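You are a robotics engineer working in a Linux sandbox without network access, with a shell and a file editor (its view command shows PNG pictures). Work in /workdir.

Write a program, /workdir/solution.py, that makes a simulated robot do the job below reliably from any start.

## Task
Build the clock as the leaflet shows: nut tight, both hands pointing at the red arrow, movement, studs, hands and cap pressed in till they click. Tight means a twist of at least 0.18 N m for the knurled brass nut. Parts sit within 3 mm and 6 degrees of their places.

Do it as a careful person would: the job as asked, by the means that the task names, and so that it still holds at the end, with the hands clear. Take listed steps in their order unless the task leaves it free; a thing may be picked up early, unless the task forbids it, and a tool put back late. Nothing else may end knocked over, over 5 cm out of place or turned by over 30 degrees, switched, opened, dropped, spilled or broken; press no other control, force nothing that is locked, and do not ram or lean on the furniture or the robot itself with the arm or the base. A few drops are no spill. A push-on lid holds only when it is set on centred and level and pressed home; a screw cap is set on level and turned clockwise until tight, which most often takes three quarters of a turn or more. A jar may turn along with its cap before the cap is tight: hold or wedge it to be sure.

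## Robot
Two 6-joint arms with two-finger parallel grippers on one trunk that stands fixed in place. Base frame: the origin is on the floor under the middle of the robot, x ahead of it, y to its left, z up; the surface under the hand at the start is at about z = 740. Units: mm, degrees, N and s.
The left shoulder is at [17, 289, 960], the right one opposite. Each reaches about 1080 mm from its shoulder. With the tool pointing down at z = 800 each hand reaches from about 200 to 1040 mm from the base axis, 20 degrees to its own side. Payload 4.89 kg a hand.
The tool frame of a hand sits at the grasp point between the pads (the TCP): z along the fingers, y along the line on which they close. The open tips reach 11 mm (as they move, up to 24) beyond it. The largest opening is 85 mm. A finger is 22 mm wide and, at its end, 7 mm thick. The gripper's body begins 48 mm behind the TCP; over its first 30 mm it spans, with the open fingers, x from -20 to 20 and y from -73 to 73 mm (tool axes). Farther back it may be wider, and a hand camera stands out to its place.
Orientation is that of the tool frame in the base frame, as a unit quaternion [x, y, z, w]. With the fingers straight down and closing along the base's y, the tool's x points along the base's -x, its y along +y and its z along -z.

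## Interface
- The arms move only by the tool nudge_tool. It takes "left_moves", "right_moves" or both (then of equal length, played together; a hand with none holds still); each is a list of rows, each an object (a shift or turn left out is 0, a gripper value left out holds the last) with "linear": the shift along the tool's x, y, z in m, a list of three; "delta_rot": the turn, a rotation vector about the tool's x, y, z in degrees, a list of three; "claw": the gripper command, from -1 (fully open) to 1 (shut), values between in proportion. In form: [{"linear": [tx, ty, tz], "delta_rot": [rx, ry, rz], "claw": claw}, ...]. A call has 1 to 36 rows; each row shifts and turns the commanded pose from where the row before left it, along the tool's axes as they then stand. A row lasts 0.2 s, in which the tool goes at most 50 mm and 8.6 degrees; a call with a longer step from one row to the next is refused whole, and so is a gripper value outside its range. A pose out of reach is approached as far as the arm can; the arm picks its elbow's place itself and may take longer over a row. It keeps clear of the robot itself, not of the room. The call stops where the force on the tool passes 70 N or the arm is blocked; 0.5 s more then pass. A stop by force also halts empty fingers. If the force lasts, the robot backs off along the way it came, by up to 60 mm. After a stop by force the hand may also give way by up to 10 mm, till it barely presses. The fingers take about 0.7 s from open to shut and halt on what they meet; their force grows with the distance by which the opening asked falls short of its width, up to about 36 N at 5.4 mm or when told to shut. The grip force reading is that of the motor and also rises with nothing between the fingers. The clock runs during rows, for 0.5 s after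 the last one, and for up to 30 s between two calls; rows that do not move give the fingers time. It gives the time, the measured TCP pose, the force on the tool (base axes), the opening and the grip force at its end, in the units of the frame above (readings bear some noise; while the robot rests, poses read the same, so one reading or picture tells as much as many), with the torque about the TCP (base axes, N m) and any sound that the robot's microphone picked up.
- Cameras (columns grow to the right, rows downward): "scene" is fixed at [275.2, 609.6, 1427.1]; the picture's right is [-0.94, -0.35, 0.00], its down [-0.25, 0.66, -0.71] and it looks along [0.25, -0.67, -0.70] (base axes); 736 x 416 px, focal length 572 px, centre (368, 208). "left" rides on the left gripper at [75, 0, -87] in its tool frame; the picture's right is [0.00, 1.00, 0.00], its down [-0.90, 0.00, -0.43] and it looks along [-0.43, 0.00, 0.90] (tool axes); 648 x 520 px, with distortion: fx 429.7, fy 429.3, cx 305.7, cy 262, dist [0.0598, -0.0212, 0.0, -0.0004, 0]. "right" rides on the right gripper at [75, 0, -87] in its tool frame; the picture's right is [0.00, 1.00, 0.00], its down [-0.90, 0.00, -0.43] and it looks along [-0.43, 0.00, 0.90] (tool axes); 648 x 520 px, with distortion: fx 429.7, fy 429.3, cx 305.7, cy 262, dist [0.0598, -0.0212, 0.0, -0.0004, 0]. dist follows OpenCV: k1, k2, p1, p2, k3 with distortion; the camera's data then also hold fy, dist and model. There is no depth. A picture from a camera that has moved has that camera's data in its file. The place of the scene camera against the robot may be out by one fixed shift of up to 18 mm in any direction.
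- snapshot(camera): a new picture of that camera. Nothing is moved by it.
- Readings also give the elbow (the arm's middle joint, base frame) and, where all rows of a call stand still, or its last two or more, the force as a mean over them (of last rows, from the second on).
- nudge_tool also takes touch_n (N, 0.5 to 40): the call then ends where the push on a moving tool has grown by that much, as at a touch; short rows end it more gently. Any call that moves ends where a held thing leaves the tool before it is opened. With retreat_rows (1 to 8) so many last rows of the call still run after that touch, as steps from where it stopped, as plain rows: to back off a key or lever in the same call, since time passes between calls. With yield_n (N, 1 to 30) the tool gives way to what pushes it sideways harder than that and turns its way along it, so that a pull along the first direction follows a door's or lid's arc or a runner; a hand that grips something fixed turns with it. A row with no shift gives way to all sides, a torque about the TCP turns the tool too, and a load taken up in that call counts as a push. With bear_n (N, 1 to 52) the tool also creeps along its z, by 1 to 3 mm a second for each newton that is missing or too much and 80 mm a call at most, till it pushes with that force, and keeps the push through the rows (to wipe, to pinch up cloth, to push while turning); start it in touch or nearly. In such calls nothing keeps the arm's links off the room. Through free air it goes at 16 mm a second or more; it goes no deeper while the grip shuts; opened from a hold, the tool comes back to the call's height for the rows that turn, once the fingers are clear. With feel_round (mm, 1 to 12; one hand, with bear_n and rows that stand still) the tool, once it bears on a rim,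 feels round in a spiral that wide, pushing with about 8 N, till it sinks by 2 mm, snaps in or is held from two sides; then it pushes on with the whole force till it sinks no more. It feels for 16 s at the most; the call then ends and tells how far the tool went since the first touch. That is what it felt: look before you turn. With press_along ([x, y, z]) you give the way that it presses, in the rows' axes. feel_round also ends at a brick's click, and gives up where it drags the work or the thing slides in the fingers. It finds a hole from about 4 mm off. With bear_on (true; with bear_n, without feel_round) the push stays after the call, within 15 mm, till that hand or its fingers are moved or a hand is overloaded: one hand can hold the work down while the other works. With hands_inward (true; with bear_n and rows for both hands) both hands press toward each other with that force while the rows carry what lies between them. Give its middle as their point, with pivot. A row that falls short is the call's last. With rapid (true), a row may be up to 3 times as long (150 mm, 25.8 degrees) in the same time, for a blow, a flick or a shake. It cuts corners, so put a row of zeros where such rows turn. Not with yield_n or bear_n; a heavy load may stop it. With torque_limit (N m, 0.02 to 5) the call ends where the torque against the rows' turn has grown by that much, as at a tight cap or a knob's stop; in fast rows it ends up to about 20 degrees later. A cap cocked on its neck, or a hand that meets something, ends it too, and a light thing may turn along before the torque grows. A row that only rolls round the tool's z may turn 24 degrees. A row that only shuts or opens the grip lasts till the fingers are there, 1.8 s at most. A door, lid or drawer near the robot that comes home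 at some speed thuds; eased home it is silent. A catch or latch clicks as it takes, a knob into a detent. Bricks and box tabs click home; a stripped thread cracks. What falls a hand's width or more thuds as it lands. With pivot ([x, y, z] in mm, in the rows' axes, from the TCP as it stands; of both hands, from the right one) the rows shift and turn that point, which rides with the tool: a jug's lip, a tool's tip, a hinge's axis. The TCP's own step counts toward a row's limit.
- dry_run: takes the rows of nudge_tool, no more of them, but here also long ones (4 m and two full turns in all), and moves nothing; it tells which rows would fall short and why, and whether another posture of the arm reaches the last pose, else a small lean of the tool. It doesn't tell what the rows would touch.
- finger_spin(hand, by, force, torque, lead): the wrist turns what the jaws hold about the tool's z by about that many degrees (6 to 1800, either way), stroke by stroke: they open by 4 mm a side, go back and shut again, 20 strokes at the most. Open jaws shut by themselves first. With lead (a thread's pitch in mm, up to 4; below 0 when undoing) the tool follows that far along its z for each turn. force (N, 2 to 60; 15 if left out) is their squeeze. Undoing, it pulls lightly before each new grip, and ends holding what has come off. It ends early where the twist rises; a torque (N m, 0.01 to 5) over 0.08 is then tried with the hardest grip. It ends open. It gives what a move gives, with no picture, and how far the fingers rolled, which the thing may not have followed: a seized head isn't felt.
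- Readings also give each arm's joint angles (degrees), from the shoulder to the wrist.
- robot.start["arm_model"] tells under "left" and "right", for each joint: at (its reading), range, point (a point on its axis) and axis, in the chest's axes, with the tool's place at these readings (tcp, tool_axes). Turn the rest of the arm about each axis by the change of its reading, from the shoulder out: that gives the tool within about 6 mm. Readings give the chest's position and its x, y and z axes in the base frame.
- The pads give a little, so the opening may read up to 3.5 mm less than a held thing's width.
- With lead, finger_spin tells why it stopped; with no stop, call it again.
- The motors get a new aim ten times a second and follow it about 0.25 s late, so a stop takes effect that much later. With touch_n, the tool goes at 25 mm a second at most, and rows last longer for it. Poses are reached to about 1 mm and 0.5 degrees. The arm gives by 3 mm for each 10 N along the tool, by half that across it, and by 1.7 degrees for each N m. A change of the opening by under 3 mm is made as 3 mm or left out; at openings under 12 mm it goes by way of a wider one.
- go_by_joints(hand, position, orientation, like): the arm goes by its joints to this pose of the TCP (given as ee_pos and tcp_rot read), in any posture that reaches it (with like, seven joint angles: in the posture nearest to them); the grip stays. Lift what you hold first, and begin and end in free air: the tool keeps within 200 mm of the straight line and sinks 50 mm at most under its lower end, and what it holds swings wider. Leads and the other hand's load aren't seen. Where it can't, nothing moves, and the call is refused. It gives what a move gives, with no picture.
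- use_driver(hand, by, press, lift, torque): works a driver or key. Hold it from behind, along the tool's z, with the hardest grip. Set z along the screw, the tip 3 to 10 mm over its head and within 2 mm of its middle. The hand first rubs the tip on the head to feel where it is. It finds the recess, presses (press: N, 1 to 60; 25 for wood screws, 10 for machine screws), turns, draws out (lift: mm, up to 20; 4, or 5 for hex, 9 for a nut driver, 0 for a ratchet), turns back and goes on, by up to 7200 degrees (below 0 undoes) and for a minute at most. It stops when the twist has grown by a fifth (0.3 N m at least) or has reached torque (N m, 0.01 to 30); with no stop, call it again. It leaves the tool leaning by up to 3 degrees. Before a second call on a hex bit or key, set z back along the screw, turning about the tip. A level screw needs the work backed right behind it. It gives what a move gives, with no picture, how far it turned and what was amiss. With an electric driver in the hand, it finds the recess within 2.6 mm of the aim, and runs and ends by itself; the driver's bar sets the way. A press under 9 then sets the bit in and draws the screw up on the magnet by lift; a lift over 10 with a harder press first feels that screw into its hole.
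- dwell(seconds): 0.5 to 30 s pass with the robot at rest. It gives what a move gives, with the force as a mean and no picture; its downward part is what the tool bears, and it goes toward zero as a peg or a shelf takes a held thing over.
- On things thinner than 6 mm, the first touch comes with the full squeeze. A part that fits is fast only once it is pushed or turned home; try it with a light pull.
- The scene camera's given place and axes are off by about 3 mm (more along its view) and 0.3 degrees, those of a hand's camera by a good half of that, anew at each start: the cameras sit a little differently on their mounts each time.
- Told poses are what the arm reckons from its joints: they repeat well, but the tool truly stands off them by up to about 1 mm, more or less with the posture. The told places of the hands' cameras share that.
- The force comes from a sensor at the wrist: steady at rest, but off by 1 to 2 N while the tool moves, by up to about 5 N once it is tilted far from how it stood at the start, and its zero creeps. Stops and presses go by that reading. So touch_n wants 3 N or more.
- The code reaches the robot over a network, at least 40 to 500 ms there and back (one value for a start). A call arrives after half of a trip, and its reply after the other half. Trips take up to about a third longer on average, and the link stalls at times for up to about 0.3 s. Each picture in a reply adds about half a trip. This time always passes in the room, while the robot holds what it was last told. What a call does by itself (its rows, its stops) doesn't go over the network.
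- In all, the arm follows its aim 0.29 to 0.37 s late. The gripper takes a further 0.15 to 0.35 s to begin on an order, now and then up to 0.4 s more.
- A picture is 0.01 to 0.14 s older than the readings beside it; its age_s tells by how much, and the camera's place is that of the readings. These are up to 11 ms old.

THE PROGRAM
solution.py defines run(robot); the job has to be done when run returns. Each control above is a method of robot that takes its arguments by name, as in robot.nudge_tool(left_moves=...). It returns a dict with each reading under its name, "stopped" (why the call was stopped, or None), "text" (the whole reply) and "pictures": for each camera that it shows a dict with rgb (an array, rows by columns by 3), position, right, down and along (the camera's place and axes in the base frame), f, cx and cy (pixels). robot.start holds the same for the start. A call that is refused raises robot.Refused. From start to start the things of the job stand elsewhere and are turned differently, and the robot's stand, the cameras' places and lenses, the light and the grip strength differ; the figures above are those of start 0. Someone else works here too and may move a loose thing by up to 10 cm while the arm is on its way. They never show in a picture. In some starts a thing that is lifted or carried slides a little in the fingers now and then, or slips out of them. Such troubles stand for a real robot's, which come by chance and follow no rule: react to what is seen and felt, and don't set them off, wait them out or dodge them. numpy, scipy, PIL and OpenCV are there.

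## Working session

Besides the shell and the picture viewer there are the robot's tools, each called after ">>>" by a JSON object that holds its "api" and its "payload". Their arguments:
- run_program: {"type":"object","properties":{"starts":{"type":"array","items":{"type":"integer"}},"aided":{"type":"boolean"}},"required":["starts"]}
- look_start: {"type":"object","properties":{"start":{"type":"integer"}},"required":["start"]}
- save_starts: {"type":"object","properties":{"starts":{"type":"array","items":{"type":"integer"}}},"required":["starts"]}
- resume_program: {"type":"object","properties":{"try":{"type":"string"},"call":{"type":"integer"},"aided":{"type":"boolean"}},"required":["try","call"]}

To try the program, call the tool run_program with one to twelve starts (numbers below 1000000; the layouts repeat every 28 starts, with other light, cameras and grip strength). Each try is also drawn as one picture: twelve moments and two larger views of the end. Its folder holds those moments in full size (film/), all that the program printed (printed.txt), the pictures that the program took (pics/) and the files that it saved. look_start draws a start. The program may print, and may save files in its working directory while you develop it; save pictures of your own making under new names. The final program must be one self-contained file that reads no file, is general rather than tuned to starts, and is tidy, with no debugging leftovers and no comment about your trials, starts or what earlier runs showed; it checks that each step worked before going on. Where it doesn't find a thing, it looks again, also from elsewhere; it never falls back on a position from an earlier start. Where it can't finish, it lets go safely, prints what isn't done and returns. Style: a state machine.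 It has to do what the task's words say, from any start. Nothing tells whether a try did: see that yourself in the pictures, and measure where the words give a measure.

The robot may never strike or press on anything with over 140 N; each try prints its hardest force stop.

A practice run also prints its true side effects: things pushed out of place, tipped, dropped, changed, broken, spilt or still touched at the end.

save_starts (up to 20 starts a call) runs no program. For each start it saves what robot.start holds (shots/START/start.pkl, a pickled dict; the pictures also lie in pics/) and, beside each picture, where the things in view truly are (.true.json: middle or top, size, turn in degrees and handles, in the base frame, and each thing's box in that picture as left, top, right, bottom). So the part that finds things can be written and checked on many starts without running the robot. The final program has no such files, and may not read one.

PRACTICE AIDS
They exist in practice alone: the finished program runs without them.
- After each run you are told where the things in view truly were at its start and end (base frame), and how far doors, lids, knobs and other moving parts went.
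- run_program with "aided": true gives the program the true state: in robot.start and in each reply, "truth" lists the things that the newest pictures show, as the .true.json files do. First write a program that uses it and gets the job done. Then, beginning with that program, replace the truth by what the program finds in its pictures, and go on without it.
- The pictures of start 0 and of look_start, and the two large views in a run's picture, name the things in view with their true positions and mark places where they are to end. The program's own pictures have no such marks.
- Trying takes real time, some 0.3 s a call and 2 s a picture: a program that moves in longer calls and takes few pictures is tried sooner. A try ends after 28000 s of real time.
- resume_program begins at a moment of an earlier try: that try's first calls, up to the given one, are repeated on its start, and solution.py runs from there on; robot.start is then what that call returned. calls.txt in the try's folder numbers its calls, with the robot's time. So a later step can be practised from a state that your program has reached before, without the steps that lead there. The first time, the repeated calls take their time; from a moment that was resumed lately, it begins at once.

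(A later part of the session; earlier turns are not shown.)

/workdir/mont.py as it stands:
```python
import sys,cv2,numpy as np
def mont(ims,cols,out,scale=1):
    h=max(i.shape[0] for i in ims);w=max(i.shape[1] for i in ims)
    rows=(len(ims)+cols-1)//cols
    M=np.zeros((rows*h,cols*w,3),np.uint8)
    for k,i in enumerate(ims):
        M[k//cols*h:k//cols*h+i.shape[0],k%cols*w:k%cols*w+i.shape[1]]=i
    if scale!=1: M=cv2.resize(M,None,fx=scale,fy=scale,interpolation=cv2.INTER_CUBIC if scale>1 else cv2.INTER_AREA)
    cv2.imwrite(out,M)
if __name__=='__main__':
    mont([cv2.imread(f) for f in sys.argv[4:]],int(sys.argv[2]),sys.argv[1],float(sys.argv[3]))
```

```bash
cd /workdir && ls && wc -l src/*.py && cat build.sh dev.py
```

```text
base.py
build.sh
cam.py
dev.py
e1.py
fix0left.pkl
kin.py
mont.py
om.py
pics
runs
shots
solution.py
src
start0
t.py
tab.py
v
  205 src/a_geometry.py
  254 src/b_vision.py
  124 src/c_dial.py
  199 src/e_motion.py
   43 src/z_dev.py
  825 total
#!/bin/bash
# build.sh [extra file]: dev build; build.sh final: without the harness
cd /workdir
if [ "$1" = final ]; then cat src/[a-y]*.py > solution.py; else cat src/[a-y]*.py $1 src/z_dev.py > solution.py; fi
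python3 -m py_compile solution.py
import glob,json,pickle,time,sys
for f in sorted(glob.glob('/workdir/src/[a-y]*.py')): exec(compile(open(f).read(),f,'exec'))
from mont import mont
np.set_printoptions(precision=2,suppress=True,linewidth=200)
def loadview(f,hand,wood=None):
    d=json.load(open(f+'.json')); d['rgb']=cv2.imread(f+'.png')[:,:,::-1].copy()
    return View(d,hand,pose(d['tcp'],Rotation.from_quat(d['rot']).as_matrix()),d['gap'],wood)
def survey_views(run):
    vs=[]
    for h in HANDS:
        first=loadview(f'{run}/{h[0].upper()}0',h)
        vs+=[first]+[loadview(f'{run}/{h[0].upper()}{k}',h,first.wood) for k in (1,2)]
    return vs
def truth(s): return json.load(open(f'/workdir/shots/{s%28}/pics/000_scene.true.json'))['things']
def crop(view,point,reach,parts=(),colour=None,size=240):
    c=view.project(point);half=reach/view.pixel_size(point);k=size/2/half
    M=np.array([[k,0,size/2-k*c[0]],[0,k,size/2-k*c[1]]])
    im=np.uint8(np.clip(cv2.warpAffine(view.rgb,M,(size,size),flags=cv2.INTER_CUBIC),0,255))[:,:,::-1].copy()
    if colour:
        m=np.uint8(cv2.warpAffine(view.score(colour),M,(size,size),borderValue=-1)>0)
        cv2.drawContours(im,cv2.findContours(m,cv2.RETR_LIST,cv2.CHAIN_APPROX_NONE)[0],-1,(255,255,255),1)
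    for p in parts:
        pts=outline(view,[carry(p.pose,q) for q in p.kind.pieces],4/k)
        for q,ok in zip(view.project(pts),view.sees(pts)): cv2.circle(im,tuple(int(round(x)) for x in M@np.r_[q,1]),1,(255,0,0) if ok else (0,255,255),-1)
    return im
```

```bash
cd /workdir && cat src/a_geometry.py src/b_vision.py
```

```text
"""Builds the resin clock in the order of its leaflet.

Lengths are in mm and angles in degrees, in the base frame unless said otherwise.
A pose is a 4 x 4 matrix. A part's z axis points up when it sits in the clock.
"""
import itertools
from dataclasses import dataclass

import cv2
import numpy as np
from scipy.optimize import least_squares
from scipy.spatial.transform import Rotation

X, Y, Z = np.eye(3)
TABLE = 740.0
HANDS = ("left", "right")
SIDE = {"left": 1.0, "right": -1.0}
OTHER = {"left": "right", "right": "left"}


# ---------------------------------------------------------------- geometry

def unit(v):
    return np.asarray(v, float) / np.linalg.norm(v)


def turn(axis, degrees):
    return cv2.Rodrigues(np.asarray(axis, float) * np.radians(degrees))[0]


def turn_vector(matrix):
    return Rotation.from_matrix(matrix).as_rotvec(degrees=True)


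def angle_between(a, b):
    return float(np.degrees(np.arccos(np.clip(unit(a) @ unit(b), -1, 1))))


def wrapped(degrees):
    return (degrees + 180.0) % 360.0 - 180.0


def heading(degrees):
    return np.array([np.cos(np.radians(degrees)), np.sin(np.radians(degrees)), 0.0])


def bearing(v):
    return float(np.degrees(np.arctan2(v[1], v[0])))


def frame(z, x):
    """The axes with this z, and with x as near to the given one as can be."""
    z = unit(z)
    x = unit(x - z * (z @ x))
    return np.column_stack([x, np.cross(z, x), z])


def pose(position=(0, 0, 0), axes=None):
    out = np.eye(4)
    out[:3, 3] = position
    if axes is not None:
        out[:3, :3] = axes
    return out


def shifted(at, by):
    return pose(at[:3, 3] + by, at[:3, :3])


def carry(at, points):
    return np.asarray(points, float) @ at[:3, :3].T + at[:3, 3]


def inverse(at):
    return pose(-at[:3, :3].T @ at[:3, 3], at[:3, :3].T)


def level_distance(a, b):
    return float(np.hypot(a[0] - b[0], a[1] - b[1]))


def lathe(*profile, sides=32):
    """Corner points of a convex turned piece with this (radius, z) profile."""
    a = np.linspace(0, 2 * np.pi, sides, endpoint=False)
    return np.vstack([np.column_stack([r * np.cos(a), r * np.sin(a), np.full(sides, z)])
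                      for r, z in profile])


def prism(outline, *levels):
    return np.array([(x, y, z) for z in levels for x, y in outline], float)


def block(xs, ys, zs):
    return np.array(list(itertools.product(xs, ys, zs)), float)


# ---------------------------------------------------------------- the kit

DIAL_RADIUS, DIAL_HEIGHT = 95.0, 16.0
HOLE_RING, HOLE_CHAMFER = 77.0, 1.2
RACK_SIZE, RACK_PITCH = np.array([126.0, 84.0, 18.0]), 42.0
HEAD, PIN = 12.0, 8.0
CASE_HEIGHT, BUSH_TOP, TUBE_TOP, SPINDLE_TOP = 16.0, 32.0, 39.5, 52.0
CASE_OUTLINE = [(18, -6), (18, 6), (6, 18), (-14, 18), (-18, 14), (-18, -14), (-14, -18), (6, -18)]


@dataclass(frozen=True, eq=False)
class Kind:
    """One sort of part: its look, its convex pieces and the round piece that it is held by."""
    name: str
    colour: str
    pieces: tuple
    width: float
    middle: float
    pin: float = 0.0
    keyed: bool = False

    @property
    def points(self):
        return np.vstack(self.pieces)


def stud(name, colour, width, pin):
    r, p = width / 2, pin / 2
    return Kind(name, colour, (lathe((r - 0.3, 0), (r, 0.4), (r, HEAD - 1.5), (r - 1.2, HEAD)),
                               lathe((p, 0), (p, 0.8 - PIN), (p - 0.7, -PIN), sides=20)),
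                width, HEAD / 2, pin)


def clock_hand(name, width, blade, length):
    tip = [(length - blade / 2 + blade / 2 * np.cos(a), blade / 2 * np.sin(a))
           for a in np.linspace(-np.pi / 2, np.pi / 2, 9)]
    return Kind(name, "dark", (lathe((width / 2, 0), (width / 2, 6)),
                               prism([(0, blade / 2), (0, -blade / 2)] + tip, 0.5, 4.5)),
                width, 3.0, keyed=True)


MOVEMENT = Kind("movement", "works", (prism(CASE_OUTLINE, 0.3, CASE_HEIGHT - 0.3),
                                      lathe((4.4, CASE_HEIGHT), (4.4, BUSH_TOP), sides=16),
                                      lathe((3.6, BUSH_TOP), (3.6, TUBE_TOP), sides=16),
                                      lathe((2.1, TUBE_TOP), (2.1, SPINDLE_TOP), sides=12)),
                9.0, CASE_HEIGHT / 2, keyed=True)
COVER = Kind("cover", "yellow", (lathe((28.5, 0), (28.5, 9.2), (27.7, 10), sides=48),), 57.0, 5.0)
WASHER = Kind("washer", "steel", (lathe((11.8, 0), (11.8, 3)),), 23.6, 1.5)
NUT = Kind("nut", "brass", (lathe((14, 0), (14, 8)),), 28.0, 4.0)
TEAL = stud("teal stud", "teal", 21.0, 8.6)
ORANGE = stud("orange stud", "orange", 15.6, 6.3)
HOUR = clock_hand("hour hand", 16.0, 10.0, 44.0)
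MINUTE = clock_hand("minute hand", 14.0, 8.0, 63.0)
CAP = Kind("cap", "red", (lathe((6.8, 0), (6.8, 10.8), (5.8, 12)),), 13.6, 6.0)
KINDS = (MOVEMENT, COVER, WASHER, NUT, TEAL, ORANGE, HOUR, MINUTE, CAP)


@dataclass(eq=False)
class Part:
    kind: Kind
    pose: np.ndarray
    misfit: float = 0.0

    @property
    def middle(self):
        return carry(self.pose, Z * self.kind.middle)

    @property
    def axis(self):
        return self.pose[:3, 2]

    @property
    def tilt(self):
        return angle_between(self.axis, Z)

    @property
    def points(self):
        return carry(self.pose, self.kind.points)


def hole_places(dial):
    """The twelve stud holes at the dial's top, clockwise from the arrow (the dial's x axis)."""
    return carry(dial, [HOLE_RING * heading(-30 * k) + DIAL_HEIGHT * Z for k in range(12)])


def hole_kind(k):
    return TEAL if k % 3 == 0 else ORANGE


# ---------------------------------------------------------------- the gripper

CAMERA_PLACE = np.array([75.0, 0.0, -87.0])
FINGER_HALF_WIDTH = 11.0


def tip_reach(gap):
    """How far the finger tips stand beyond the TCP at this opening."""
    return float(np.sqrt(57.15 ** 2 - (gap / 2 - 6) ** 2) - 32.85)


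def finger_pieces(gap):
    """Convex pieces that cover the fingers as the hand's camera sees them, in tool axes."""
    tip, g = tip_reach(gap), gap / 2
    pad = block((-11, 11), (g, g + 7.5), (tip - 38, tip))
    back = np.vstack([block((-8, 8), (g + 5, g + 14.5), (tip - 4,)),
                      block((-14, 14), (g + 1, g + 20), (tip - 36,))])
    links = np.vstack([block((-14, 14), (g + 1, g + 42), (tip - 36,)),
                       block((-20, 20), (min(g, 8), 80), (-52,))])
    return [piece * (1, sign, 1) for sign in (1, -1) for piece in (pad, back, links)]


# ---------------------------------------------------------------- pictures

def log_colours(rgb):
    """Redness, yellowness and lightness of each pixel; the first two don't change in shade."""
    r, g, b = np.moveaxis(np.log(rgb + 4.0), -1, 0)
    return np.stack([r - g, g - b, g])


def least(*terms):
    return np.minimum.reduce(terms)


def darkness(red, yellow, light):
    return least(-0.42 - light - red, -0.45 - 0.35 * (light + red) - 2.2 * yellow + 0 * red, 0.25 - np.abs(red + 0.15))


# Each rule is positive on its colour; the arguments are taken against the table's wood.
COLOURS = {
    "teal": lambda red, yellow, light: -0.40 - red,
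    "orange": lambda red, yellow, light: least(red - 0.25, yellow + 0.07, 0.22 + 0.55 * red - yellow),
    "red": lambda red, yellow, light: least(red - 0.42, 0.02 - yellow + 0.08 * red),
    "yellow": lambda red, yellow, light: least(yellow - 0.15, 0.05 + 0.6 * yellow - red),
    "brass": lambda red, yellow, light: least(yellow - 0.22, 0.6 * yellow - 0.05 - red),
    "steel": lambda red, yellow, light: least(-0.10 - yellow - 0.5 * red, red + 0.35, light + 0.9),
    "pale": lambda red, yellow, light: least(-0.15 - yellow, red + 0.35, light + 0.55),
    "dark": darkness,
    "works": lambda red, yellow, light: np.maximum.reduce([
        darkness(red, yellow, light), least(yellow - 0.2, 0.9 * yellow - red),
        least(-0.14 - yellow, -0.05 - red, red + 0.3)]),
}


class View:
    """One picture of a hand's camera, freed of distortion, with the place it was taken from."""

    def __init__(self, picture, hand, tool, gap, wood=None):
        self.hand, self.tool = hand, tool
        self.lens = np.array([[picture["f"], 0, picture["cx"]],
                              [0, picture["fy"], picture["cy"]], [0, 0, 1.0]])
        rgb = cv2.undistort(np.ascontiguousarray(picture["rgb"]), self.lens,
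                            np.array(picture["dist"], float))
        self.rgb = cv2.GaussianBlur(rgb.astype(np.float32), (0, 0), 0.7)
        self.told = pose(picture["position"], frame(np.array(picture["along"], float),
                                                    np.array(picture["right"], float)))
        self.correct(np.zeros(6))
        self.gap = gap
        self.clear = self.clear_pixels(5)
        self.logs = log_colours(self.rgb)
        self.wood = np.median(self.logs[:, self.clear], axis=1) if wood is None else wood
        self.scores = {}

    def correct(self, fix):
        """Applies the error of the camera's mount: a shift in tool axes and a turn of its own."""
        self.position = self.told[:3, 3] + self.tool[:3, :3] @ fix[:3]
        self.axes = self.told[:3, :3] @ turn(fix[3:], 1.0)
        self.matrix = self.lens @ self.axes.T

    def clear_pixels(self, margin):
        """The pixels that lie within the picture and that the fingers don't cover."""
        cover = np.ones(self.rgb.shape[:2], np.uint8)
        cover[8:-8, 9:-9] = 0
        fingers = self.paint([carry(self.tool, piece) for piece in finger_pieces(self.gap)])
        return (cover | cv2.dilate(fingers, np.ones((2 * margin + 1,) * 2, np.uint8))) == 0

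    def project(self, points):
        p = (np.asarray(points, float) - self.position) @ self.matrix.T
        return p[..., :2] / np.maximum(p[..., 2:], 1.0)

    def on_level(self, pixel, z):
        ray = np.linalg.solve(self.matrix, [pixel[0], pixel[1], 1.0])
        return self.position + ray * (z - self.position[2]) / min(ray[2], -0.05)

    def pixel_size(self, point):
        return max(float((point - self.position) @ self.axes[:, 2]), 1.0) / self.lens[0, 0]

    def sees(self, points):
        u, v = np.moveaxis(np.rint(self.project(points)).astype(int), -1, 0)
        rows, columns = self.clear.shape
        return self.clear[np.clip(v, 0, rows - 1), np.clip(u, 0, columns - 1)]

    def paint(self, pieces):
        canvas = np.zeros(self.rgb.shape[:2], np.uint8)
        for piece in pieces:
            hull = cv2.convexHull(np.clip(self.project(piece), -4000, 4000).astype(np.float32))
            cv2.fillConvexPoly(canvas, np.rint(hull * 16).astype(np.int32), 1, shift=4)
        return canvas

    def score(self, colour):
        if colour not in self.scores:
            against_wood = self.logs - self.wood[:, None, None]
            self.scores[colour] = COLOURS[colour](*against_wood).astype(np.float32)
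        return self.scores[colour]

    def flatten(self, image, corner, size, step):
        """The image as it lies on the level of corner, with columns along x and rows along y."""
        to_pixels = self.matrix @ np.column_stack([X * step, Y * step, corner - self.position])
        return cv2.warpPerspective(image, to_pixels, size, flags=cv2.INTER_LINEAR | cv2.WARP_INVERSE_MAP)

    def blobs(self, colour, z):
        """Place on level z and area of each patch of this colour."""
        mask = ((self.score(colour) > 0) & self.clear).astype(np.uint8)
        mask = cv2.morphologyEx(mask, cv2.MORPH_OPEN, np.ones((3, 3), np.uint8))
        for contour in cv2.findContours(mask, cv2.RETR_CCOMP, cv2.CHAIN_APPROX_NONE)[0]:
            m = cv2.moments(contour)
            if m["m00"] > 12 and cv2.contourArea(contour, True) < 0:
                place = self.on_level((m["m10"] / m["m00"], m["m01"] / m["m00"]), z)
                yield place, (m["m00"] + 0.5 * len(contour)) * self.pixel_size(place) ** 2


# ---------------------------------------------------------------- fitting outlines

class EdgeMap:
    """Signed distance in mm to the edge of a colour, in the piece of a view round a point."""

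    def __init__(self, view, colour, point, reach):
        self.view, self.step = view, view.pixel_size(point)
        half = int(min(reach / self.step * 1.3, 330)) + 6
        self.zoom = 3 if half < 60 else 2
        self.corner = np.rint(view.project(point)) - half
        window = np.array([[1 / self.zoom, 0, self.corner[0]], [0, 1 / self.zoom, self.corner[1]]])
        score = cv2.warpAffine(view.score(colour), window, (2 * half * self.zoom,) * 2,
                               flags=cv2.INTER_LINEAR | cv2.WARP_INVERSE_MAP, borderValue=-1)
        mask = cv2.medianBlur((score > 0).astype(np.uint8), 5)
        for contour in cv2.findContours(mask, cv2.RETR_LIST, cv2.CHAIN_APPROX_SIMPLE)[0]:
            area = cv2.contourArea(contour, True) * (self.step / self.zoom) ** 2
            if 0 < area < 130:
                cv2.drawContours(mask, [contour], -1, 1, -1)
        outside = cv2.distanceTransform(1 - mask, cv2.DIST_L2, 5)
        inside = cv2.distanceTransform(mask, cv2.DIST_L2, 5)
        signed = np.clip(np.where(mask > 0, 0.5 - inside, outside - 0.5), -500, 500)
        self.field = cv2.GaussianBlur((signed * self.step / self.zoom).astype(np.float32), (0, 0), 1.0)

    def distance(self, points):
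        at = ((self.view.project(points) - self.corner) * self.zoom).astype(np.float32)
        at = at.reshape(-1, points.shape[-2], 2)
        return cv2.remap(self.field, at[..., 0], at[..., 1], cv2.INTER_LINEAR,
                         borderMode=cv2.BORDER_REPLICATE).reshape(points.shape[:-1]).astype(float)


def outline(view, pieces, spacing):
    """Points of the pieces that lie on their joint outline in the view."""
    hulls, rims = [], []
    for piece in pieces:
        pixels = view.project(piece)
        order = cv2.convexHull(pixels.astype(np.float32), returnPoints=False).ravel()
        ring = np.r_[order, order[0]]
        edges = np.diff(pixels[ring], axis=0)
        lengths = np.hypot(*edges.T) + 1e-9
        run = np.r_[0, np.cumsum(lengths)]
        marks = np.linspace(0, run[-1], max(8, int(run[-1] / spacing)), endpoint=False)
        rims.append(np.column_stack([np.interp(marks, run, piece[ring, i]) for i in range(3)]))
        normals = np.column_stack([edges[:, 1], -edges[:, 0]]) / lengths[:, None]
        hulls.append((normals, (normals * pixels[order]).sum(1)))
    kept = []
    for i, rim in enumerate(rims):
        pixels, free = view.project(rim), np.ones(len(rim), bool)
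        for j, (normals, offsets) in enumerate(hulls):
            if j != i:
                free &= (pixels @ normals.T - offsets).max(1) > 0.5
        kept.append(rim[free])
    return np.vstack(kept)


def moved_by(at, pivot, change):
    """The pose shifted by change[:3] and turned about the pivot by change[3:]."""
    spin = turn(change[3:], 1.0)
    return pose(pivot + change[:3] + spin @ (at[:3, 3] - pivot), spin @ at[:3, :3])


def fit_outline(part, maps, freedom, hidden=None, rounds=10):
    """Moves the part till its outline lies on the edges in the maps.

    Each row of freedom is a shift and turn (six numbers) by which the part is likely to be out.
    The result's misfit runs from 0 (all of the outline found) to 1 (none of it).
    """
    kind, pivot = part.kind, part.middle
    freedom = np.array(freedom, float).reshape(-1, 6)
    size = np.linalg.norm(kind.points - Z * kind.middle, axis=1).max()
    probes = 0.3 / (np.linalg.norm(freedom[:, :3], axis=1) + np.linalg.norm(freedom[:, 3:], axis=1) * size / 57)
    amounts = np.zeros(len(freedom))
    for i in range(rounds + 1):
        at = moved_by(part.pose, pivot, amounts @ freedom)
        pieces = [carry(at, piece) for piece in kind.pieces]
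        nearby = [np.eye(4)] + [moved_by(part.pose, pivot, amounts @ freedom + row * probe) @ inverse(at)
                                for row, probe in zip(freedom, probes) if i < rounds]
        found, widths = [], []
        for edges in maps:
            points = outline(edges.view, pieces, max(1.5, size / 16 / edges.step))
            points = points[edges.view.sees(points)]
            if hidden is not None and len(points):
                points = points[~hidden(edges.view, points)]
            if len(points):
                found.append(edges.distance(np.stack([carry(near, points) for near in nearby])))
                widths.append(np.full(len(points), 0.3 + 0.5 * edges.step))
        if sum(map(len, widths)) < 10:
            return Part(kind, at, 1.0)
        found, widths = np.hstack(found), np.concatenate(widths)
        errors = found[0]
        if i == rounds:
            loose = 2 * widths if rounds else 6 * widths
            return Part(kind, at, float(np.mean(errors ** 2 / (errors ** 2 + loose ** 2))))
        slopes = (found[1:] - errors).T / probes
        soft = widths * max(1.0, 6.0 * 0.7 ** i)
        weights = 1 / (1 + (errors / soft) ** 2) / (3 * widths) ** 2
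        system = slopes.T @ (slopes * weights[:, None]) + np.eye(len(amounts))
        amounts = amounts - np.linalg.solve(system, slopes.T @ (errors * weights) + amounts)


def freedoms(shifts=(), turns=()):
    return [np.r_[s, 0, 0, 0] for s in shifts] + [np.r_[0, 0, 0, t] for t in turns]


def resting_poses(kind, place):
    """The ways in which a part of this kind may rest with its middle over the place."""
    def at(axes, z):
        return pose(np.array([place[0], place[1], z]) - axes[:, 2] * kind.middle, axes)

    def on_table(axes, lift=0.0):
        return at(axes, TABLE + lift - ((kind.points - Z * kind.middle) @ axes[2]).min())

    upright, upside_down = np.eye(3), frame(-Z, X)
    if kind is MOVEMENT:
        return [on_table(turn(Z, a)) for a in range(0, 360, 15)] + [
            on_table(frame(heading(a), Z) @ turn(Z, b)) for a in range(0, 360, 20) for b in (0, 90, 180, 270, 45, -45)]
    if kind in (HOUR, MINUTE):
        along = kind.points[:, 0].max() * 0.36
        return [shifted(on_table(turn(Z, a), lift), -along * heading(a))
                for a in range(0, 360, 10) for lift in (0, 16)]
    poses = [on_table(upright, lift) for lift in (0, 10, 17)]
    if kind.pin or kind is CAP:
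        poses += [on_table(frame(heading(a), Z), lift) for a in range(0, 360, 30) for lift in (0, 14)]
    if kind.pin:
        poses += [on_table(upside_down, lift) for lift in (0, 14)]
    return poses


def fit_part(kind, place, views, hidden=None):
    """The pose that best explains what the views show round the place."""
    size = np.linalg.norm(kind.points - Z * kind.middle, axis=1).max()
    maps = [EdgeMap(view, kind.colour, place, size + 14) for view in views]
    slide = freedoms([8 * X, 8 * Y, (5 if len(maps) > 1 else 0.5) * Z])
    guesses = [fit_outline(Part(kind, at), maps, slide, hidden, 0) for at in resting_poses(kind, place)]
    guesses.sort(key=lambda guess: guess.misfit)
    fits = []
    for guess in guesses[:14 if kind is MOVEMENT else 8]:
        turns = [25 * Z] if kind.keyed or guess.tilt > 45 and guess.tilt < 135 else []
        if kind.pin:
            turns += [20 * np.cross(guess.axis, Z)] if turns else [4 * X, 4 * Y]
        fit = fit_outline(guess, maps, slide + freedoms(turns=turns), hidden)
        fit.misfit += 0.03 * max(0.0, TABLE - 1.5 - fit.points[:, 2].min())
        fits.append(fit)
    return min(fits, key=lambda fit: fit.misfit)
```

```bash
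cd /workdir && cat src/c_dial.py src/e_motion.py src/z_dev.py
```

```text
# ---------------------------------------------------------------- the dial

ARROW_RING = 48.5


def hole_sightings(view, dial, slack=4.0):
    """The stud holes that show empty in the view, as {number: pixel of the hole's middle}."""
    step, found = 0.2, {}
    for k, place in enumerate(hole_places(dial) - HOLE_CHAMFER * Z):
        radius = hole_kind(k).pin / 2 + 0.15
        half = radius + slack + 1
        corner, n = place - half * (X + Y), int(2 * half / step)
        if not view.sees([place + (radius + 1) * heading(a) for a in range(0, 360, 60)]).all():
            continue
        patch = view.flatten(view.rgb, corner, (n, n), step)[..., 0]
        low, high = np.percentile(patch, [2, 70])
        if low > 0.62 * high:
            continue
        dark = (patch < (low + high) / 2).astype(np.uint8)
        _, _, stats, centres = cv2.connectedComponentsWithStats(dark)
        for (x, y, w, h, area), centre in zip(stats[1:], centres[1:]):
            whole = x > 0 and y > 0 and x + w < n and y + h < n
            round_ = abs(w - h) * step < 1.2 and area > 0.7 * w * h
            if whole and round_ and abs(np.sqrt(area / np.pi) * step - radius) < 0.5:
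                found[k] = view.project(corner + step * np.r_[centre, 0])
    return found


def rim_sightings(view, dial, slack=6.0):
    """Pixels of the dial's upper edge, where it stands against the table."""
    top = carry(dial, DIAL_HEIGHT * Z)
    radii = np.arange(DIAL_RADIUS - slack, DIAL_RADIUS + slack, 0.25)
    pixels = []
    for a in range(0, 360, 4):
        line = top + radii[:, None] * heading(a)
        if (view.position - line[0]) @ heading(a) > 0 or not view.sees(line[::8]).all():
            continue
        at = view.project(line).astype(np.float32)[None]
        score = cv2.remap(view.score("pale"), at[..., 0], at[..., 1], cv2.INTER_LINEAR)[0]
        pale = np.flatnonzero(score > 0)
        if len(pale) > 6 and pale[-1] < len(radii) - 4 and len(pale) == pale[-1] + 1:
            pixels.append(at[0, pale[-1]] / 2 + at[0, pale[-1] + 1] / 2)
    return pixels


def arrow_bearing(views, top):
    """The way from the dial's middle to its red arrow, or None where that doesn't show."""
    bearings = [bearing(place - top) for view in views for place, area in view.blobs("red", top[2])
                if abs(level_distance(place, top) - ARROW_RING) < 7 and 85 < area < 220]
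    if not bearings:
        return None
    return bearings[0] + float(np.median(wrapped(np.array(bearings) - bearings[0])))


def refine_dial(dial, views, slack=4.0):
    """The dial's pose from its holes and rim, or None if it doesn't show within slack of there."""
    holes = [(view, k, pixel) for view in views for k, pixel in hole_sightings(view, dial, slack).items()]
    rim = [(view, pixel) for view in views for pixel in rim_sightings(view, dial, slack + 2)]
    if len(holes) < 2 and len(rim) < 10:
        return None
    rim_from = np.array([view.position for view, _ in rim]).reshape(-1, 3)
    rim_rays = np.array([view.on_level(pixel, TABLE) for view, pixel in rim]).reshape(-1, 3) - rim_from

    def placed(x):
        return pose([dial[0, 3] + x[0], dial[1, 3] + x[1], TABLE + x[2]], turn(Z, x[3]) @ dial[:3, :3])

    def errors(x):
        at = placed(x)
        places = hole_places(at) - HOLE_CHAMFER * Z
        of_holes = [(view.on_level(pixel, places[k, 2]) - places[k])[:2] / 0.15 for view, k, pixel in holes]
        points = rim_from + rim_rays * ((at[2, 3] + DIAL_HEIGHT - rim_from[:, 2]) / rim_rays[:, 2])[:, None]
        of_rim = (np.hypot(*(points - at[:3, 3])[:, :2].T) - DIAL_RADIUS) / 0.8
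        return np.concatenate(of_holes + [of_rim, x / (8.0, 8.0, 0.7, 3.0)])

    start = least_squares(errors, np.zeros(4), loss="soft_l1").x
    result = least_squares(errors, start, loss="cauchy")
    if np.mean(np.abs(result.fun[:-4]) < 2.0) < 0.6:
        return None
    return placed(result.x)


def find_dial(views):
    """Searches the table for a pale disc with bare wood round it and a red arrow on it."""
    corner, size, step = np.array([200.0, -600.0, TABLE + DIAL_HEIGHT]), (225, 300), 4.0
    pale, seen = np.zeros(size[::-1], np.float32), np.zeros(size[::-1], np.float32)
    for view in views:
        pale += view.flatten(((view.score("pale") > 0) & view.clear).astype(np.float32), corner, size, step)
        seen += view.flatten(view.clear.astype(np.float32), corner, size, step)
    radius = np.hypot(*np.mgrid[-28:29, -28:29]) * step
    disc, ring = (radius > 30) & (radius < DIAL_RADIUS - 2), (radius > DIAL_RADIUS + 3) & (radius < 112)
    kernel = (disc / disc.sum() - ring / ring.sum()).astype(np.float32)
    match = cv2.filter2D((pale + 0.05) / (seen + 0.1), -1, kernel)
    for _ in range(3):
        row, column = np.unravel_index(np.argmax(match), match.shape)
        if match[row, column] < 0.4:
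            break
        cv2.circle(match, (int(column), int(row)), 12, 0, -1)
        top = corner + step * np.array([column, row, 0])
        way = arrow_bearing(views, top)
        dial = None if way is None else refine_dial(pose(top - DIAL_HEIGHT * Z, turn(Z, way)), views, 8.0)
        if dial is not None:
            way = arrow_bearing(views, carry(dial, DIAL_HEIGHT * Z))
            return refine_dial(dial if way is None else pose(dial[:3, 3], turn(Z, way)), views)
    return None


def mount_error(dial, views):
    """The error of a hand camera's given place and axes, from the dial's holes in several views."""
    sightings = [hole_sightings(view, dial, 7.0) for view in views]
    if sum(len(found) >= 5 for found in sightings) < 3:
        return None

    def errors(x):
        places = hole_places(pose(dial[:3, 3] * (1, 1, 0) + TABLE * Z + x[6:9], turn(Z, x[9]) @ dial[:3, :3]))
        out = [x[:6] / (3.0, 3.0, 3.0, 0.25, 0.25, 0.25), x[8:9] / 0.3]
        for view, found in zip(views, sightings):
            view.correct(x[:6])
            out += [(view.project(places[k] - HOLE_CHAMFER * Z) - pixel) / 0.5 for k, pixel in found.items()]
        return np.concatenate(out)

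    result = least_squares(errors, np.zeros(10), loss="soft_l1")
    return result.x[:6] if np.median(np.abs(result.fun)) < 1.0 else None


# ---------------------------------------------------------------- the arms

ROW_SHIFT, ROW_TURN, MOST_ROWS = 46.0, 8.3, 36
FULL_GAP = 85.0


class Trouble(Exception):
    """A step didn't work out; the job goes on from a new look at the table."""


class Arm:
    """Kinematics of one arm, from the model that the robot gives."""

    JOINTS = [0, 1, 3, 4, 5, 6]

    def __init__(self, model, chest):
        self.zero = np.array(model["at"], float)[self.JOINTS]
        self.limits = np.array(model["range"], float)[self.JOINTS] + (6, -6)
        self.limits[2, 0] = 14.0
        self.limits[4] = 18.0, 162.0
        self.points = carry(chest, model["point"])[self.JOINTS]
        self.axes = np.array([unit(chest[:3, :3] @ model["axis"][j]) for j in self.JOINTS])
        tool_x, _, tool_z = np.array(model["tool_axes"], float)
        self.tool = chest @ pose(model["tcp"], frame(tool_z, tool_x))

    def forward(self, angles):
        """The tool's pose, and a point and the axis of each joint."""
        chain, points, axes = np.eye(4), [], []
        for point, axis, angle in zip(self.points, self.axes, angles - self.zero):
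            points.append(carry(chain, point))
            axes.append(chain[:3, :3] @ axis)
            spin = turn(axis, angle)
            chain = chain @ pose(point - spin @ point, spin)
        return chain @ self.tool, np.array(points), np.array(axes)

    def solve(self, goal):
        """Joint angles for the pose, in the posture of the start, or None if it is out of reach."""
        angles = self.zero.copy()
        for whole in (False, True):
            for _ in range(25):
                at, points, axes = self.forward(angles)
                if whole:
                    askew = cv2.Rodrigues(goal[:3, :3] @ at[:3, :3].T)[0].ravel()
                else:
                    askew = np.cross(at[:3, 2], goal[:3, 2])
                error = np.r_[goal[:3, 3] - at[:3, 3], 400 * askew]
                if np.linalg.norm(error) < (0.5 if whole else 10.0):
                    break
                slopes = np.vstack([np.cross(axes, at[:3, 3] - points).T, 400 * axes.T])
                change = np.degrees(np.linalg.solve(slopes.T @ slopes + 200 * np.eye(6), slopes.T @ error))
                angles += change * min(1.0, 25 / np.abs(change).max())
            else:
                return None
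            roll = bearing(at[:3, :3].T @ goal[:3, 0]) * np.sign(axes[5] @ at[:3, 2])
            angles[5] = wrapped(angles[5] + (0 if whole else roll))
        return angles if np.all((angles > self.limits[:, 0]) & (angles < self.limits[:, 1])) else None


def claw_for(gap):
    return float(np.clip(1 - 2 * gap / FULL_GAP, -1, 1))


def between(a, b, share):
    spin = turn(turn_vector(a[:3, :3].T @ b[:3, :3]), share)
    return pose(a[:3, 3] + share * (b[:3, 3] - a[:3, 3]), a[:3, :3] @ spin)


def row_count(a, b, shift=ROW_SHIFT):
    """How many rows it takes from one pose to the other, not rounded."""
    return max(np.linalg.norm(b[:3, 3] - a[:3, 3]) / shift,
               np.linalg.norm(turn_vector(a[:3, :3].T @ b[:3, :3])) / ROW_TURN)


def straight(a, b, shift=ROW_SHIFT):
    n = max(1, int(np.ceil(row_count(a, b, shift))))
    return [between(a, b, (i + 1) / n) for i in range(n)]


class Rig:
    """The robot's hands and cameras. It keeps the pose that each hand was last told to take."""

    def __init__(self, robot):
        self.robot, self.readings = robot, dict(robot.start)
        chest = pose(robot.start["chest position"], np.array(robot.start["chest axes"], float).T)
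        self.arms = {hand: Arm(robot.start["arm_model"][hand], chest) for hand in HANDS}
        self.aim = {hand: self.tool(hand) for hand in HANDS}
        self.aim_age = dict.fromkeys(HANDS, 5)
        self.mount = {hand: np.zeros(6) for hand in HANDS}
        self.wood = dict.fromkeys(HANDS)
        self.sounds = ""

    def tool(self, hand):
        return pose(self.readings[hand + "_ee_pos"], Rotation.from_quat(self.readings[hand + "_tcp_rot"]).as_matrix())

    def angles(self, hand):
        return np.array(self.readings[hand + "_joint angles"], float)[Arm.JOINTS]

    def gap(self, hand):
        return self.readings[hand + "_finger_gap"]

    def force(self, hand):
        return np.array(self.readings[hand + "_wrist_force"], float)

    def call(self, control, **arguments):
        try:
            reply = getattr(self.robot, control)(**arguments)
        except self.robot.Refused as refusal:
            raise Trouble(f"{control} was refused: {refusal}") from None
        self.readings.update(reply)
        self.sounds += reply["text"]
        return reply

    def snapshot(self, hand):
        picture = self.call("snapshot", camera=hand)["pictures"][hand]
        view = View(picture, hand, self.tool(hand), self.gap(hand), self.wood[hand])
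        view.correct(self.mount[hand])
        self.wood[hand] = view.wood
        return view

    def forget_aim(self, hand):
        self.aim[hand], self.aim_age[hand] = self.tool(hand), 1

    def follow(self, paths, gaps=None, **options):
        """Plays lists of poses, a row each, and tells why the call stopped early, if it did."""
        gaps = gaps or {}
        length = max(map(len, paths.values()))
        for first in range(0, length, MOST_ROWS):
            moves = {}
            for hand, path in paths.items():
                moves[hand + "_moves"] = rows = []
                for i in range(first, min(length, first + MOST_ROWS)):
                    goal = path[min(i, len(path) - 1)]
                    step = inverse(self.aim[hand]) @ goal
                    rows.append({"linear": (step[:3, 3] / 1000).round(7).tolist(),
                                 "delta_rot": turn_vector(step[:3, :3]).round(5).tolist()})
                    self.aim[hand] = goal
                if hand in gaps and first == 0:
                    rows[0]["claw"] = claw_for(gaps[hand])
            stopped = self.call("nudge_tool", **moves, **options)["stopped"]
            for hand in paths:
                self.reconcile(hand, bool(stopped) or "bear_n" in options)
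            if stopped:
                return stopped
        return None

    def reconcile(self, hand, lost):
        """After a stop the aim starts anew at the reading, and then settles over the next moves."""
        if lost or row_count(self.aim[hand], self.tool(hand), 25.0) > 0.25:
            self.forget_aim(hand)
        else:
            self.aim_age[hand] += 1
            self.aim[hand] = between(self.aim[hand], self.tool(hand), 1 / min(self.aim_age[hand], 8))

    def grip(self, hand, gap):
        self.call("nudge_tool", **{hand + "_moves": [{"claw": claw_for(gap)}]})
        return self.gap(hand)

    def slide(self, hand, goal, shift=ROW_SHIFT, gap=None, **options):
        return self.follow({hand: straight(self.aim[hand], goal, shift)},
                           None if gap is None else {hand: gap}, **options)

    def route(self, hand, goal, height):
        """A way to the goal: up to the height, across with each joint turning evenly, and down."""
        arm, start = self.arms[hand], self.aim[hand]
        above_start = shifted(start, Z * max(0.0, height - start[2, 3]))
        above_goal = shifted(goal, Z * max(0.0, height - goal[2, 3]))
        first, last = self.angles(hand), arm.solve(goal)
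        if last is None:
            raise Trouble(f"the {hand} hand can't reach {goal[:3, 3].round()}")
        askew = [inverse(arm.forward(q)[0]) @ at for q, at in ((first, start), (last, goal))]
        n = max(1, int(np.ceil(max(row_count(above_start, above_goal), np.abs(last - first)[3:].max() / 12))))
        while True:
            across = [pose(between(above_start, above_goal, t)[:3, 3],
                           (arm.forward(first + t * (last - first))[0] @ between(*askew, t))[:3, :3])
                      for t in np.arange(1, n + 1) / n]
            longest = max(row_count(a, b) for a, b in zip([above_start] + across, across))
            if longest < 1.02:
                break
            n = max(n + 1, int(n * longest))
        up = straight(start, above_start) if height > start[2, 3] + 1 else []
        down = straight(above_goal, goal) if height > goal[2, 3] + 1 else []
        return up + across + down

    def travel(self, goals, height=0.0, gaps=None):
        """Takes one hand or both to poses in free air."""
        for _ in range(2):
            stopped = self.follow({hand: self.route(hand, goal, height) for hand, goal in goals.items()}, gaps)
            if all(row_count(self.tool(hand), goal, 12.0) < 0.3 for hand, goal in goals.items()):
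                return
            if stopped:
                raise Trouble(f"a move was stopped: {stopped}")
        raise Trouble("a hand didn't get to its place")


def tool_axes(yaw, lean=0.0):
    """Fingers down, the camera behind them as seen along the yaw, the tips leaning ahead."""
    return turn(Z, yaw) @ turn(Y, -lean) @ np.diag([-1.0, 1.0, -1.0])


# ---- development harness (not part of the final program)
import pickle as _pickle, json as _json, time as _time
np.set_printoptions(precision=2, suppress=True, linewidth=220)


class _Recorder:
    def __init__(self, robot):
        self.robot, self.Refused, self.start, self.n = robot, robot.Refused, robot.start, 0
        self.file = open("log.pkl", "wb")
        self.store("start", {}, robot.start)

    def store(self, name, kw, reply):
        out = dict(reply)
        out["pictures"] = {c: dict(p, rgb=cv2.imencode(".png", p["rgb"])[1]) for c, p in reply.get("pictures", {}).items()}
        _pickle.dump((name, kw, out), self.file); self.file.flush()

    def __getattr__(self, name):
        def call(**kw):
            reply = getattr(self.robot, name)(**kw)
            self.n += 1
            self.store(name, kw, reply)
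            return reply
        return call


_run = run


def run(robot):
    import builtins, traceback
    recorder, out, plain = _Recorder(robot), open("notes.txt", "w"), print
    def to_file(*a, **k):
        plain(f"[{recorder.n}]", *a, file=out); out.flush()
    globals()["print"] = to_file
    t = _time.time()
    try:
        _run(recorder)
    except Exception:
        to_file(traceback.format_exc())
        plain("CRASH", traceback.format_exc()[-300:])
    plain("real time %.0f s, cpu %.0f s" % (_time.time() - t, _time.process_time()))
```

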